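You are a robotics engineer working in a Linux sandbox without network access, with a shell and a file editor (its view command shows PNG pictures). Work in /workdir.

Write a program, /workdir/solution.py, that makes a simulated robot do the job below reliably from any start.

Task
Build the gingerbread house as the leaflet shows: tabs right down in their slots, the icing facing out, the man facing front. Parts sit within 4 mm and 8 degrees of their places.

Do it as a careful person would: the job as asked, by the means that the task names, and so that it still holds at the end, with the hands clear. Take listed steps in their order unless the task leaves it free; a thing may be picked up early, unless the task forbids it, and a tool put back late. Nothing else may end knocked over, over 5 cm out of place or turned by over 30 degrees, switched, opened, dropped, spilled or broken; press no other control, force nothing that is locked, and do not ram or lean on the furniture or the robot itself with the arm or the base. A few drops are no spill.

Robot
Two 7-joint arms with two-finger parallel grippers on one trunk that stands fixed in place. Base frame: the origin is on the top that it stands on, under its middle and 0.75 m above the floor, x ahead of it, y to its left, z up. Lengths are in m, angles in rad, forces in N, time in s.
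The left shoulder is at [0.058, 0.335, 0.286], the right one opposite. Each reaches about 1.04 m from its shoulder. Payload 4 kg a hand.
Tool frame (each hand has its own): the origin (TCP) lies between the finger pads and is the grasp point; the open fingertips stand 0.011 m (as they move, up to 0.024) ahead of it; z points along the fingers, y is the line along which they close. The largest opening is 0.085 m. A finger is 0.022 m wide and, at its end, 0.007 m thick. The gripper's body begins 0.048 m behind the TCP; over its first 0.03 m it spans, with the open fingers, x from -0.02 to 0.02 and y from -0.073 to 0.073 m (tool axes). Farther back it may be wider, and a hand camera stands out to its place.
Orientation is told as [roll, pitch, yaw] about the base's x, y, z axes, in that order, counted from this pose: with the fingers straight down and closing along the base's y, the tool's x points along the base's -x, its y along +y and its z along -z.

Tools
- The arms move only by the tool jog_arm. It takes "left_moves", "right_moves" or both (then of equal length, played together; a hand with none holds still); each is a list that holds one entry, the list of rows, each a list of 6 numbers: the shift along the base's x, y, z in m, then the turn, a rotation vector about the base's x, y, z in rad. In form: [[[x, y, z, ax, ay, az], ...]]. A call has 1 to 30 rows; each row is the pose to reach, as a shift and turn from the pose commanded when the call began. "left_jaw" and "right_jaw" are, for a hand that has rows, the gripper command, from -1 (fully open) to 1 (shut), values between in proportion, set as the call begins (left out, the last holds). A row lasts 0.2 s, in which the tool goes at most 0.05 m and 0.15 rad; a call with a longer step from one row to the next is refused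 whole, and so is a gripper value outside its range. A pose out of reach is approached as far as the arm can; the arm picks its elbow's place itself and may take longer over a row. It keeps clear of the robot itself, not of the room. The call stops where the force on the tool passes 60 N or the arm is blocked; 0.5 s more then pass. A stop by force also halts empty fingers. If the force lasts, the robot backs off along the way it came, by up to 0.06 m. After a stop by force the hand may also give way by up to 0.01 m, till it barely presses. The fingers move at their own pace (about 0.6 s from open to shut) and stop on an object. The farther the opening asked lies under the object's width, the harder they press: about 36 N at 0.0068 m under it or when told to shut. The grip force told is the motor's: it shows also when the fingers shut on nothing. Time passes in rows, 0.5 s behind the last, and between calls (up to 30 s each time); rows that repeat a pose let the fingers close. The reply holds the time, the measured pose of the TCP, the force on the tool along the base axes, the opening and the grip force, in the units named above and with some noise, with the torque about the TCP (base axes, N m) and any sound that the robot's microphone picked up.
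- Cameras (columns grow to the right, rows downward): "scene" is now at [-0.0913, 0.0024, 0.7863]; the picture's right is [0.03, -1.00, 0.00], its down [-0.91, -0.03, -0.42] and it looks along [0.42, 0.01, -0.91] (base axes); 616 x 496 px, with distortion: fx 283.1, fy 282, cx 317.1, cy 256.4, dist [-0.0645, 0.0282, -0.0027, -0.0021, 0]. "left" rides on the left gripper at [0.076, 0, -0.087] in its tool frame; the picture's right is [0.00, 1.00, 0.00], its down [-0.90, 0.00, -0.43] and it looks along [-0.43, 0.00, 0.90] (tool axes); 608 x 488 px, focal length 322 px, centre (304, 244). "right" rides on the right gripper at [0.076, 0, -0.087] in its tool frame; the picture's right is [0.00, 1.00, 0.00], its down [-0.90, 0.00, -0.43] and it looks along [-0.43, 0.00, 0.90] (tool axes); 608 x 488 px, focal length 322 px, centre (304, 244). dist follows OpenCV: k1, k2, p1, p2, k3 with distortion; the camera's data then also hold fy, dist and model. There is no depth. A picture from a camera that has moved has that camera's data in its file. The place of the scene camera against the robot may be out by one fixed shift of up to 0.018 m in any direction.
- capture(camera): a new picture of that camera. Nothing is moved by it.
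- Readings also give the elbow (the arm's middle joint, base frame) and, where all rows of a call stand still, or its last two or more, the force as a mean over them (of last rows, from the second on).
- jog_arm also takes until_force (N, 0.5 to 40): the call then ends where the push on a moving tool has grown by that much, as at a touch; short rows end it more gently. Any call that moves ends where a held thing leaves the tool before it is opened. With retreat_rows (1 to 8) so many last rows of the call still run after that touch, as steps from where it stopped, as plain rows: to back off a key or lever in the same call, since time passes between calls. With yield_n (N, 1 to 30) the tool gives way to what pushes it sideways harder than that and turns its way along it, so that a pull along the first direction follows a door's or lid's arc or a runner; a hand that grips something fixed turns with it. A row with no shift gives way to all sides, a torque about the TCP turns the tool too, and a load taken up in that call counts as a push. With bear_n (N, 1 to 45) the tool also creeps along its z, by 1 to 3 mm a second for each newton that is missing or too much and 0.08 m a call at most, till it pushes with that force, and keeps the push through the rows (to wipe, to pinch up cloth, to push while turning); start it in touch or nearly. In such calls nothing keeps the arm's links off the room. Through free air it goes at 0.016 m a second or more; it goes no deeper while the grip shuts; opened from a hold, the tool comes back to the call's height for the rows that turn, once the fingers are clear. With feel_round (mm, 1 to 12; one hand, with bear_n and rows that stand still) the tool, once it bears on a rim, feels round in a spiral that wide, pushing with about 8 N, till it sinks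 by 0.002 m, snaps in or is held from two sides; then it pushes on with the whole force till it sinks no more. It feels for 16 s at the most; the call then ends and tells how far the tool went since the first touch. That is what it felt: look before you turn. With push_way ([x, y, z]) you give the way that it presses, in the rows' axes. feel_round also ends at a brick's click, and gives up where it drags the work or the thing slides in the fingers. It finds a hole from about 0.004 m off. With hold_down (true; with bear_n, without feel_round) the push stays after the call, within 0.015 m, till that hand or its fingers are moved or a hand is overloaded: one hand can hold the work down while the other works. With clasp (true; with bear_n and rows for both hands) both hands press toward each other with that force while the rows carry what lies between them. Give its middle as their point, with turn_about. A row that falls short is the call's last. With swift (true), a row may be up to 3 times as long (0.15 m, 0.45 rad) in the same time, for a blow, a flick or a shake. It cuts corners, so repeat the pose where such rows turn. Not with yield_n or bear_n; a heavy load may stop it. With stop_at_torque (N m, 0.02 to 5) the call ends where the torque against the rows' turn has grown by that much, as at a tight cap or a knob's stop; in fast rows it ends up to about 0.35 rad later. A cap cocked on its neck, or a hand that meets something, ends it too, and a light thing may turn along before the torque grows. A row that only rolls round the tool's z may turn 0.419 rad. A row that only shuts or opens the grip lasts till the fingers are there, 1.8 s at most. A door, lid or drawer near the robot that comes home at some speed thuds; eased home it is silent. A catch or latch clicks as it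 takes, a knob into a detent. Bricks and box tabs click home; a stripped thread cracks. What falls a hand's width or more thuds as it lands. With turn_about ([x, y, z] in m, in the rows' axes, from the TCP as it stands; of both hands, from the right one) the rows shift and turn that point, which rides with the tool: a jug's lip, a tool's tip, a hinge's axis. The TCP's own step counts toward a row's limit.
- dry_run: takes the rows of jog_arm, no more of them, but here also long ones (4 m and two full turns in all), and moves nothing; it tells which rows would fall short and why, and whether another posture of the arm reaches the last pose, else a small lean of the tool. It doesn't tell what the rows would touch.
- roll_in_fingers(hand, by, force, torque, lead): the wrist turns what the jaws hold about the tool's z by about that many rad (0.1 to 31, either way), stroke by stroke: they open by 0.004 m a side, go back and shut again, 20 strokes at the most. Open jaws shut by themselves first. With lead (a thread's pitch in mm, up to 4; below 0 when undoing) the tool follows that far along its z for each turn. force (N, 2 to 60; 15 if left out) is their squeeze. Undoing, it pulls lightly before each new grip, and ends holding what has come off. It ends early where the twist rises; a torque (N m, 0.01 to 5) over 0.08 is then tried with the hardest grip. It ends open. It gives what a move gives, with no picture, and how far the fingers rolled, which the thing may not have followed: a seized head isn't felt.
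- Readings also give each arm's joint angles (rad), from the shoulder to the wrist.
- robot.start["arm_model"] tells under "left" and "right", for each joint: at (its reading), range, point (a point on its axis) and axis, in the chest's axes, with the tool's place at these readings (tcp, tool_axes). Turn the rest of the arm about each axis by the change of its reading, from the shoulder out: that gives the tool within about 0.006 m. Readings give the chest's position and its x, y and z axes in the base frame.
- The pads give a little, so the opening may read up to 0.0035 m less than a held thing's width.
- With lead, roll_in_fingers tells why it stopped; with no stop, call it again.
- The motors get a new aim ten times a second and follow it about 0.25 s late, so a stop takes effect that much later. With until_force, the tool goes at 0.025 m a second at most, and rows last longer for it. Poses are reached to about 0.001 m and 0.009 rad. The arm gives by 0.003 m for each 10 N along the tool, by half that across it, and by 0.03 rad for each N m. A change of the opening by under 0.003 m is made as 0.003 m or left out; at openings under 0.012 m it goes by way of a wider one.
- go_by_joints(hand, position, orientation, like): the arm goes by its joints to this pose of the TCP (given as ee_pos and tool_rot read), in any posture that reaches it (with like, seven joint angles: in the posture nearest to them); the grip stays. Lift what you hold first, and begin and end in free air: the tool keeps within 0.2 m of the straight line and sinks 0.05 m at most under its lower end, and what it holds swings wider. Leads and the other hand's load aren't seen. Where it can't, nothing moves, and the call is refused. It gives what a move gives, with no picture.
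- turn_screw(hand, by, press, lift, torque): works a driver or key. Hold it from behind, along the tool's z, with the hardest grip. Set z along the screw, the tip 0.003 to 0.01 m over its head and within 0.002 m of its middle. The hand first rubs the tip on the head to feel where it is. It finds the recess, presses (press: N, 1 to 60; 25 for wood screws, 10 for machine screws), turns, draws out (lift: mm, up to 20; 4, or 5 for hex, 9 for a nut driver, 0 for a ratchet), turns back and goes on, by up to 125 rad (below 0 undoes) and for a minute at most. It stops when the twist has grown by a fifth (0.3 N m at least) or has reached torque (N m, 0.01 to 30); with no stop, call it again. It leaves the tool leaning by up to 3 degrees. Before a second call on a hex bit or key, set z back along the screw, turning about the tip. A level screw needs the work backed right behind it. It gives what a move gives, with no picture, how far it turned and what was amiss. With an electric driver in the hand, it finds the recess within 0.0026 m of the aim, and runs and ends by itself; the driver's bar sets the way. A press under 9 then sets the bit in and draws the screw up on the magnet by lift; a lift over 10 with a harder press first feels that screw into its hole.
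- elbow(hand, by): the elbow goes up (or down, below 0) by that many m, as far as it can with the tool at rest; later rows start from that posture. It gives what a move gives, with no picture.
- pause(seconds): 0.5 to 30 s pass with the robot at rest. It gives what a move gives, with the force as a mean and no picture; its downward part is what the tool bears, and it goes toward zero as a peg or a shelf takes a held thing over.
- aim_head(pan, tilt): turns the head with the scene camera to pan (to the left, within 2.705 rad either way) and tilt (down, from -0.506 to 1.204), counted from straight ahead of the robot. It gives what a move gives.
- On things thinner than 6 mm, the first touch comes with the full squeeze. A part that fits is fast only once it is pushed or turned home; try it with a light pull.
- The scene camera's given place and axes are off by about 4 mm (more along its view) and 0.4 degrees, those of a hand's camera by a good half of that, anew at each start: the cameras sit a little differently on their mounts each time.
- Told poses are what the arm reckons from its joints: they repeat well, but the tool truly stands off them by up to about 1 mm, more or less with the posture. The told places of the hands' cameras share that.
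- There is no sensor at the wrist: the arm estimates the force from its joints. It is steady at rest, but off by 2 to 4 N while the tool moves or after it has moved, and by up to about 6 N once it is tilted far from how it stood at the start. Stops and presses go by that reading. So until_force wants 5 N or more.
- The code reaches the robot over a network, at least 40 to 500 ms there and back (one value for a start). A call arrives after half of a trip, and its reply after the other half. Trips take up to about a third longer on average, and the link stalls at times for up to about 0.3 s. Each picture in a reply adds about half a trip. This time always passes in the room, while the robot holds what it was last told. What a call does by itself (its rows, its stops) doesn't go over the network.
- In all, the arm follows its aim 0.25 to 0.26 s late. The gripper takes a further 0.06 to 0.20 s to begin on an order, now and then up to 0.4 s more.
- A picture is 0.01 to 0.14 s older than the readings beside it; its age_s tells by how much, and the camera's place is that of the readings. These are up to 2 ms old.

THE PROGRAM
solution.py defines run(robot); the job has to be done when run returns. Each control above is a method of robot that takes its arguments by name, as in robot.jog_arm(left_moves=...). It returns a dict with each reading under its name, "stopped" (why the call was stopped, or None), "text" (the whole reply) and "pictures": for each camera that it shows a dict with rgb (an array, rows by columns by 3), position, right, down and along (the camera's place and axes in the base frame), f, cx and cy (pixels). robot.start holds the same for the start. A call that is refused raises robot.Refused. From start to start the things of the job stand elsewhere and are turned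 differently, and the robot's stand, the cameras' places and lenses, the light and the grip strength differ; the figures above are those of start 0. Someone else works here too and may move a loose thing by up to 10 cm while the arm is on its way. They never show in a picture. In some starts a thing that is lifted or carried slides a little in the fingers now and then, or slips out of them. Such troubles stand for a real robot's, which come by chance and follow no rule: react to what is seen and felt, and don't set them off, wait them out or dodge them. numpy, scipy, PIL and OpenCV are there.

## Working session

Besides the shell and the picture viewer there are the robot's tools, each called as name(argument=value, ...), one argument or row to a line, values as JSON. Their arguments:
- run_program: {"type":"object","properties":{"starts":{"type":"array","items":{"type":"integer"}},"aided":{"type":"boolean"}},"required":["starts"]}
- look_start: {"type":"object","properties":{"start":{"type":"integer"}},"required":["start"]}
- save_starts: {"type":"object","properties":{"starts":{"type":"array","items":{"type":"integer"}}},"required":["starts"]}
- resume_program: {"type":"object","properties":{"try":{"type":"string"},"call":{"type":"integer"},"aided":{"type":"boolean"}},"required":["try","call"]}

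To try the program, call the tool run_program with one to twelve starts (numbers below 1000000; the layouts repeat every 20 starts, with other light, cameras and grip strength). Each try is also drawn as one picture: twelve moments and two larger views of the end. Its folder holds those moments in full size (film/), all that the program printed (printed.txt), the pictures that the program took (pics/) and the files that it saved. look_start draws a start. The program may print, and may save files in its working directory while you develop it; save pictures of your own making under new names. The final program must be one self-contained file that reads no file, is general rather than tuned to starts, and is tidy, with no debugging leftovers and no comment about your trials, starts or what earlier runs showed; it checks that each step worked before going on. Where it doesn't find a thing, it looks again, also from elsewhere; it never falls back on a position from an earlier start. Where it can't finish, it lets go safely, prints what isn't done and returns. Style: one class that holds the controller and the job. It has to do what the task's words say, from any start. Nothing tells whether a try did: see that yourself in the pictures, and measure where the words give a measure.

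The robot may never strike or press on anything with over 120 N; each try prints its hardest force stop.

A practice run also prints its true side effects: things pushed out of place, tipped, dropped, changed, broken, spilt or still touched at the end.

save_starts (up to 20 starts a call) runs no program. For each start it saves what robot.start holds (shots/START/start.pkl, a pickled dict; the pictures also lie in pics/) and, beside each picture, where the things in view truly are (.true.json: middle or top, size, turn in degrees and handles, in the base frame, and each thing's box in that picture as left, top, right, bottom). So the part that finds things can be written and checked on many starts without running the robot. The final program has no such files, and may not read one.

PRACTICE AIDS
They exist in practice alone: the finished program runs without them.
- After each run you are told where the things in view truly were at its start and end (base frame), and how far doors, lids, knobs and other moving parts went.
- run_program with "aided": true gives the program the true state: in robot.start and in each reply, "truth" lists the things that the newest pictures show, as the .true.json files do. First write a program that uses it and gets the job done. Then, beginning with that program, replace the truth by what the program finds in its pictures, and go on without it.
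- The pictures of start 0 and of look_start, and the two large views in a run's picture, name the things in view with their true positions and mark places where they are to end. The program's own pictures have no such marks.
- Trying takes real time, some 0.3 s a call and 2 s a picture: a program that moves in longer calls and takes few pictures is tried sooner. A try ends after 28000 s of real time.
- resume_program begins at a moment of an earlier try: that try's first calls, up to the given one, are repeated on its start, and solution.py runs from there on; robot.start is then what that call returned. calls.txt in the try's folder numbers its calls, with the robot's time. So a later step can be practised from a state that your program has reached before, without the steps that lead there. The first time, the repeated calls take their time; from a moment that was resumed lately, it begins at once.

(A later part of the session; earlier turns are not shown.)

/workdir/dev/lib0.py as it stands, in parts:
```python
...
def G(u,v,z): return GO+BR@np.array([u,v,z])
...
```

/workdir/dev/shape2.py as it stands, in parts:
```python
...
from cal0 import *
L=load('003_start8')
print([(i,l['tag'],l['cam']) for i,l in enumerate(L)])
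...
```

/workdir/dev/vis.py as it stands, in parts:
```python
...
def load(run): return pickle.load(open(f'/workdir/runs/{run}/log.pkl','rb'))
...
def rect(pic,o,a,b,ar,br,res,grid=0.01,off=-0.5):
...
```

View /workdir/m0.png

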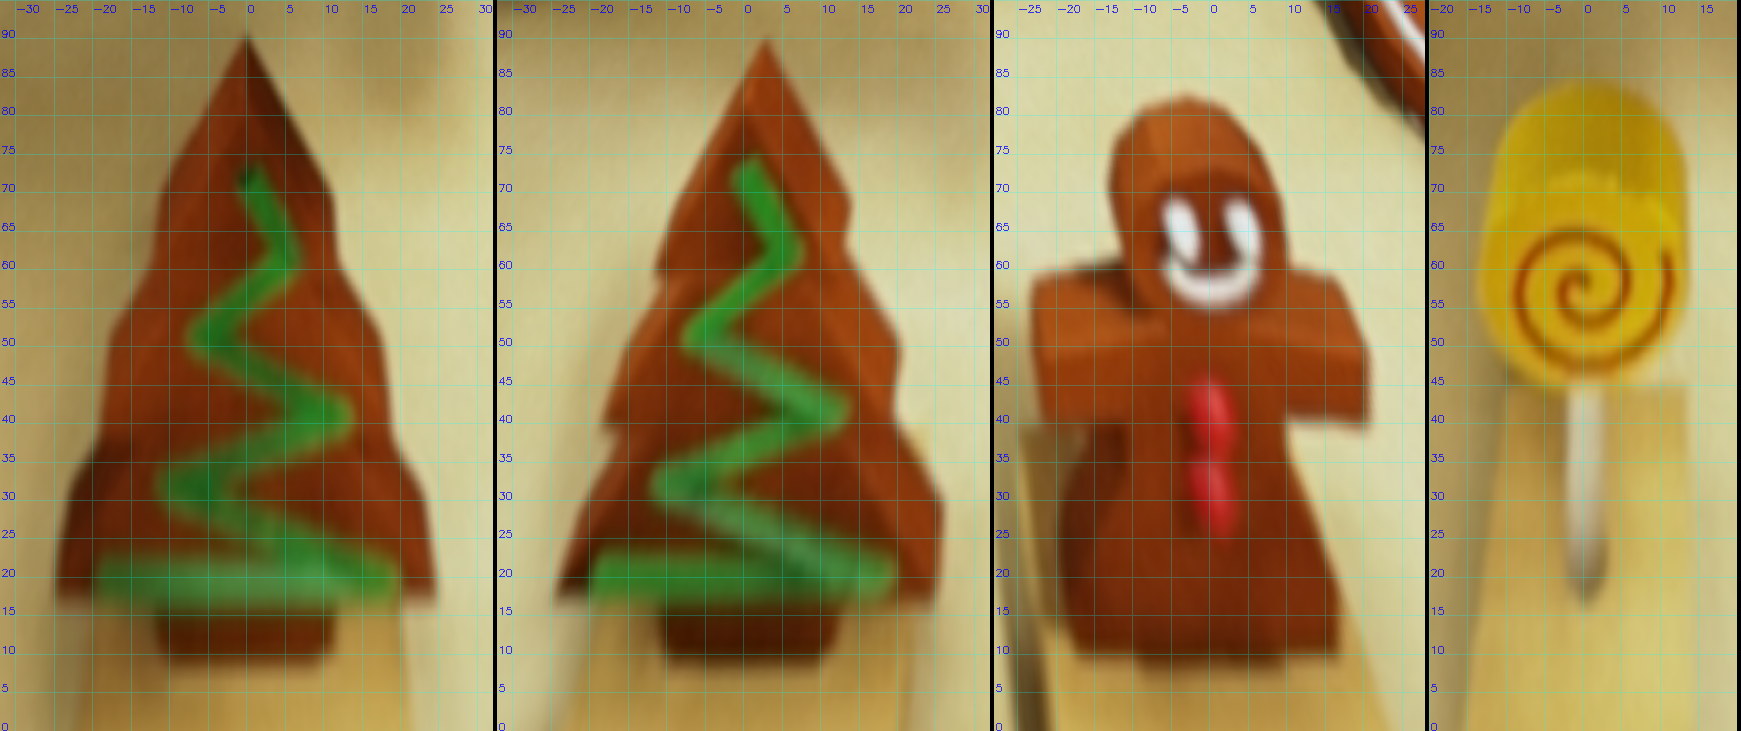

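View /workdir/m1.png

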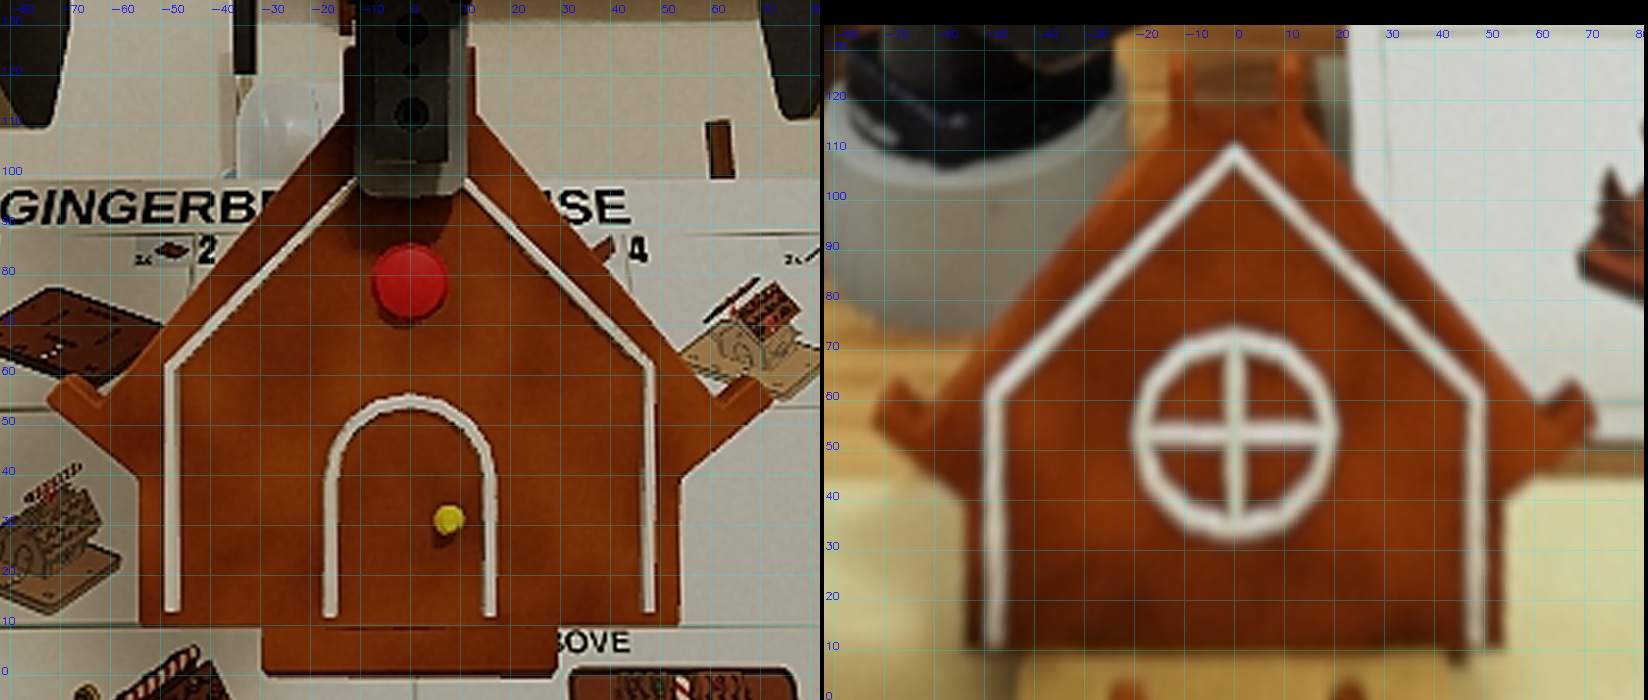

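```bash
cd /workdir; python3 - <<'EOF'
import pickle,numpy as np
s=pickle.load(open('shots/8/start.pkl','rb'))
print([k for k in s])
for h in ('left','right'):
    m=s['arm_model'][h]; print(m)
for i in range(20):
    s=pickle.load(open(f'shots/{i}/start.pkl','rb'))
    print(i,s['left_ee_pos'],s['left_tool_rot'],s['left_joint angles'],'|',s['right_ee_pos'],s['right_tool_rot'],s['right_joint angles'],s['head pan, tilt'],s['left_gripper_width'])
EOF
tail -5 runs/008_start8/calls.txt; cat runs/006_start10/printed.txt; cat runs/006_start12/printed.txt
```

```text
['stopped', 'text', 't', 'left_ee_pos', 'left_tool_rot', 'left_ft_force', 'left_ft_torque', 'left_gripper_width', 'left_grasp_force', 'left_joint angles', 'left_elbow', 'right_ee_pos', 'right_tool_rot', 'right_ft_force', 'right_ft_torque', 'right_gripper_width', 'right_grasp_force', 'right_joint angles', 'right_elbow', 'chest position', 'chest axes', 'head pan, tilt', 'pictures', 'arm_model']
{'at': [-0.04608, 0.21625, -0.53372, 1.48545, 0.11013, 1.46957, 2.65238], 'range': [[-3.05433, 3.05433], [-2.19911, 2.19911], [-3.05433, 3.05433], [0.03491, 2.53073], [-3.05433, 3.05433], [-2.04204, 2.04204], [-3.05433, 3.05433]], 'point': [[0.06, 0.33, -0.1283], [0.0598, 0.3354, 0.0], [0.1046, 0.3438, 0.2055], [0.1467, 0.3403, 0.4117], [0.3269, 0.2373, 0.3914], [0.4199, 0.1877, 0.3807], [0.4199, 0.1876, 0.2132]], 'axis': [[0.0, 0.0, -1.0], [-0.046, 0.9989, 0.0], [0.2144, 0.0099, 0.9767], [0.4567, 0.8829, -0.1092], [0.8785, -0.4669, -0.1009], [0.4693, 0.883, 0.0002], [0.0003, 0.0001, -1.0]], 'slides': [False, False, False, False, False, False, False], 'tcp': [0.4199, 0.1876, 0.0712], 'tool_axes': [[-1.0, -0.0006, -0.0003], [-0.0006, 1.0, 0.0001], [0.0003, 0.0001, -1.0]]}
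{'at': [0.50876, 0.42481, 0.75957, 1.63415, -0.30875, 1.20655, -2.82342], 'range': [[-3.05433, 3.05433], [-2.19911, 2.19911], [-3.05433, 3.05433], [0.03491, 2.53073], [-3.05433, 3.05433], [-2.04204, 2.04204], [-3.05433, 3.05433]], 'point': [[0.06, -0.33, -0.1283], [0.0626, -0.3347, 0.0], [0.1414, -0.298, 0.1917], [0.2184, -0.2498, 0.3816], [0.4047, -0.3047, 0.3056], [0.4988, -0.3354, 0.2679], [0.4989, -0.3352, 0.1005]], 'axis': [[0.0, 0.0, 1.0], [-0.487, 0.8734, 0.0], [-0.3599, -0.2007, -0.9111], [0.1949, 0.9389, -0.2838], [-0.8878, 0.2919, 0.3559], [0.3124, 0.95, 0.0002], [-0.0005, 0.0, 1.0]], 'slides': [False, False, False, False, False, False, False], 'tcp': [0.499, -0.3352, -0.0416], 'tool_axes': [[-1.0, -0.0005, -0.0005], [-0.0005, 1.0, 0.0], [0.0005, 0.0, -1.0]]}
0 [0.4201, 0.1878, 0.3489] [-0.002, -0.002, 0.0] [-0.361, 0.314, -1.004, 1.501, 0.264, 1.471, 2.496] | [0.4988, -0.3355, 0.2451] [-0.002, -0.002, -0.002] [-0.71, 0.63, -1.162, 1.588, 0.595, 1.319, 2.604] [0.033, 1.134] 0.0852
1 [0.5063, 0.1973, 0.2757] [0.002, 0.0, 0.0] [-0.258, 0.553, -0.911, 1.435, 0.44, 1.367, 2.473] | [0.4987, -0.3353, 0.2761] [0.0, 0.0, 0.0] [0.595, 0.424, 0.904, 1.569, -0.342, 1.314, -2.789] [0.168, 1.072] 0.0852
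2 [0.4254, 0.1739, 0.34] [0.0, 0.0, 0.0] [-0.138, 0.279, -0.719, 1.497, 0.185, 1.433, 2.553] | [0.4988, -0.3357, 0.2439] [0.0, 0.0, 0.0] [-0.642, 0.553, -0.991, 1.592, 0.48, 1.26, 2.71] [-0.063, 1.051] 0.0852
3 [0.4199, 0.6383, 0.2619] [0.0, 0.0, 0.0] [-0.637, 0.428, 0.112, 1.459, -0.049, 1.258, -2.388] | [0.4995, -0.3353, 0.2439] [0.0, 0.0, 0.0] [0.634, 0.482, 0.974, 1.637, -0.415, 1.244, -2.717] [-0.075, 1.084] 0.0851
4 [0.424, 0.1777, 0.3601] [-0.002, -0.002, 0.0] [-0.311, 0.326, -0.986, 1.447, 0.271, 1.511, 2.475] | [0.4988, -0.3354, 0.2441] [0.0, 0.0, 0.0] [0.461, 0.41, 0.684, 1.632, -0.274, 1.197, -2.857] [0.028, 1.035] 0.0853
5 [0.4919, 0.23, 0.2719] [0.0, 0.002, -0.001] [-0.447, 0.588, -1.122, 1.513, 0.534, 1.377, 2.431] | [0.4987, -0.3348, 0.2726] [0.0, 0.0, 0.0] [0.742, 0.534, 1.204, 1.581, -0.506, 1.379, -2.627] [-0.14, 1.136] 0.0853
6 [0.4308, 0.1614, 0.2842] [-0.002, 0.002, 0.0] [-0.073, 0.333, -0.677, 1.609, 0.215, 1.274, 2.503] | [0.4991, -0.3356, 0.2442] [0.0, -0.002, 0.0] [0.716, 0.545, 1.145, 1.641, -0.513, 1.292, -2.621] [0.049, 1.038] 0.0851
7 [0.4254, 0.1754, 0.3168] [-0.002, -0.002, 0.0] [-0.195, 0.305, -0.798, 1.562, 0.222, 1.365, 2.519] | [0.4988, -0.3353, 0.2442] [0.0, 0.0, 0.0] [-0.597, 0.517, -0.897, 1.592, 0.421, 1.237, 2.765] [0.065, 1.049] 0.0853
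8 [0.4197, 0.1876, 0.3569] [0.0, 0.0, 0.0] [-0.045, 0.216, -0.534, 1.485, 0.11, 1.47, 2.653] | [0.499, -0.3353, 0.2443] [0.0, 0.0, 0.0] [0.508, 0.424, 0.759, 1.634, -0.309, 1.206, -2.824] [-0.028, 1.084] 0.0851
9 [0.4293, 0.164, 0.2654] [0.002, 0.002, -0.002] [-0.084, 0.351, -0.689, 1.658, 0.236, 1.22, 2.487] | [0.4988, -0.3352, 0.266] [0.002, -0.002, 0.0] [0.761, 0.564, 1.253, 1.597, -0.546, 1.381, -2.588] [-0.04, 1.045] 0.0852
10 [0.4277, 0.1696, 0.3235] [0.0, 0.0, 0.0] [-0.129, 0.3, -0.728, 1.531, 0.201, 1.388, 2.529] | [0.4993, -0.3361, 0.2439] [0.004, -0.004, -0.005] [0.597, 0.463, 0.915, 1.639, -0.387, 1.23, -2.747] [0.14, 1.051] 0.0851
11 [0.4816, 0.2521, 0.2931] [0.0, -0.002, 0.0] [-0.511, 0.513, -1.098, 1.517, 0.461, 1.393, 2.525] | [0.4989, -0.3357, 0.2442] [0.0, -0.002, 0.0] [-0.642, 0.553, -0.991, 1.59, 0.48, 1.26, 2.71] [0.251, 1.134] 0.0852
12 [0.4179, 0.1916, 0.3137] [0.0, 0.0, 0.0] [-0.176, 0.253, -0.695, 1.607, 0.166, 1.34, 2.601] | [0.4989, -0.3353, 0.2442] [0.0, 0.0, 0.0] [-0.642, 0.553, -0.991, 1.59, 0.48, 1.262, 2.71] [0.227, 1.129] 0.0851
13 [0.5284, 0.2601, 0.2522] [0.0, 0.0, 0.0] [-0.429, 0.634, -1.005, 1.456, 0.538, 1.346, 2.536] | [0.4992, -0.335, 0.2445] [0.0, 0.0, 0.0] [-0.702, 0.621, -1.141, 1.588, 0.579, 1.311, 2.62] [0.054, 1.033] 0.0853
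14 [0.4365, 0.1447, 0.357] [-0.003, 0.0, 0.0] [-0.038, 0.328, -0.707, 1.384, 0.209, 1.504, 2.485] | [0.4986, -0.3356, 0.2446] [-0.001, -0.002, 0.002] [-0.536, 0.478, -0.782, 1.597, 0.354, 1.213, 2.827] [0.115, 1.038] 0.0851
15 [0.3969, 0.232, 0.3286] [0.0, 0.0, 0.0] [-0.735, 0.6, -1.679, 1.653, 0.597, 1.564, 2.169] | [0.4989, -0.3354, 0.2441] [0.0, 0.0, 0.0] [0.394, 0.394, 0.583, 1.63, -0.23, 1.187, -2.901] [0.017, 1.105] 0.0852
16 [0.4163, 0.1944, 0.2756] [0.0, 0.0, -0.002] [-0.241, 0.297, -0.778, 1.707, 0.22, 1.229, 2.552] | [0.4991, -0.3359, 0.2752] [0.0, 0.0, 0.002] [-0.768, 0.745, -1.424, 1.518, 0.735, 1.511, 2.482] [-0.136, 1.121] 0.0851
17 [0.426, 0.1736, 0.3034] [0.0, 0.0, 0.0] [-0.173, 0.314, -0.771, 1.592, 0.223, 1.326, 2.512] | [0.4987, -0.3355, 0.2447] [-0.001, 0.0, 0.0] [-0.565, 0.497, -0.841, 1.593, 0.391, 1.227, 2.793] [0.072, 1.124] 0.0851
18 [0.4173, 0.1934, 0.3604] [0.0, 0.0, 0.0] [-0.068, 0.204, -0.539, 1.489, 0.105, 1.477, 2.669] | [0.499, -0.3356, 0.244] [0.0, -0.002, 0.002] [-0.707, 0.625, -1.15, 1.59, 0.586, 1.312, 2.616] [0.166, 0.96] 0.0853
19 [0.4389, 0.1361, 0.2986] [-0.002, 0.0, 0.0] [-0.021, 0.374, -0.703, 1.52, 0.244, 1.337, 2.436] | [0.4984, -0.3348, 0.2439] [0.002, 0.002, 0.0] [0.284, 0.377, 0.421, 1.627, -0.164, 1.175, -2.967] [0.037, 1.04] 0.0851
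159 298.3 s jog_arm
160 300.1 s jog_arm
161 300.2 s capture
162 303.7 s jog_arm
163 303.8 s capture
window 8.0:8.0/0N 7.5:8.3/0N 7.0:7.7/4N 6.5:6.7/24N 6.0:6.7/27N 5.5:6.4/29N 5.0:6.4/30N
door 8.0:8.0/1N 7.5:8.0/0N 7.0:7.7/5N 6.5:6.7/24N 6.0:6.4/27N 5.5:6.4/30N 5.0:6.1/31N 4.5:6.4/7N 4.0:5.8/34N
wall1 8.0:8.0/0N 7.5:8.0/0N 7.0:7.7/4N 6.5:6.1/23N 6.0:6.4/1N 5.5:6.4/4N 5.0:6.4/6N 4.5:6.4/6N 4.0:4.8/32N 3.5:4.8/33N 3.0:4.8/33N
wall2 8.0:8.0/0N 7.5:8.0/0N 7.0:7.7/4N 6.5:6.7/23N 6.0:7.0/3N 5.5:6.1/28N 5.0:6.1/31N
fir 8.0:8.0/0N 7.5:8.0/0N 7.0:7.7/4N 6.5:6.7/24N 6.0:7.0/4N 5.5:6.4/28N 5.0:6.1/30N
lolli 10.0:9.9/0N 9.0:9.6/5N 8.0:9.3/19N 7.0:9.3/20N 6.0:9.3/24N 5.0:9.3/23N
man 10.0:10.9/2N 9.0:10.2/16N 8.0:10.2/16N 7.0:10.2/18N 6.0:9.9/20N 5.0:9.3/20N 4.0:8.3/21N
roof 10.0:9.9/0N 9.0:9.6/4N 8.0:9.6/8N 7.0:9.0/19N 6.0:8.3/22N 5.0:8.0/25N
window 8.0:7.9/0N 7.5:7.9/0N 7.0:7.6/6N 6.5:6.9/26N 6.0:6.9/3N 5.5:6.9/4N 5.0:5.9/32N
door 8.0:7.9/0N 7.5:7.9/0N 7.0:7.6/5N 6.5:6.9/27N 6.0:6.3/30N 5.5:6.3/32N 5.0:6.3/34N 4.5:6.3/8N 4.0:6.3/7N
wall1 8.0:8.3/0N 7.5:7.6/4N 7.0:7.9/2N 6.5:6.9/3N 6.0:6.9/4N 5.5:6.9/5N 5.0:6.9/6N 4.5:6.9/5N 4.0:5.9/33N 3.5:5.6/37N 3.0:5.9/14N
wall2 8.0:7.9/0N 7.5:7.9/0N 7.0:7.6/5N 6.5:6.9/25N 6.0:7.3/3N 5.5:6.3/30N 5.0:6.3/32N
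fir 8.0:7.9/0N 7.5:7.9/0N 7.0:7.6/5N 6.5:7.3/27N 6.0:6.9/29N 5.5:6.9/30N 5.0:6.9/32N
lolli 10.0:9.9/0N 9.0:9.6/5N 8.0:9.2/20N 7.0:9.6/8N 6.0:9.6/10N 5.0:8.9/24N
man 10.0:10.9/2N 9.0:10.9/5N 8.0:10.6/11N 7.0:10.6/14N 6.0:10.6/16N 5.0:9.6/20N 4.0:8.9/24N
roof 10.0:10.6/1N 9.0:9.9/4N 8.0:9.6/7N 7.0:9.6/10N 6.0:9.2/22N 5.0:9.2/16N
```

```bash
cd /workdir; python3 - <<'EOF'
import pickle,numpy as np,cv2
ims=[]
for i in range(20):
    s=pickle.load(open(f'shots/{i}/start.pkl','rb'))
    im=cv2.resize(s['pictures']['left']['rgb'][::-1,::-1,::-1],(380,305),interpolation=cv2.INTER_AREA); cv2.putText(im,str(i),(5,25),0,.8,(255,0,0),2); ims.append(im)
cv2.imwrite('m0.png',np.vstack([np.hstack(ims[k:k+5]) for k in range(0,20,5)]))
import sys; sys.path.insert(0,'dev')
from vis import *
L=load('008_start8')
a=rect(L[1]['pic'],G(0.005,-0.16,0.02),U,V,(-.085,.085),(-.025,.025),0.00012,0.01)
L3=load('003_start8')
b=rect(L3[0]['pic'],G(0.005,-0.16,0.02),U,V,(-.085,.085),(-.025,.025),0.00012,0.01)
c=rect(L[0]['pic'],G(0.005,-0.16,0.02),U,V,(-.085,.085),(-.025,.025),0.00012,0.01)
cv2.imwrite('m1.png',np.vstack([a,b,c]))
EOF
```

```text
(no output)
```

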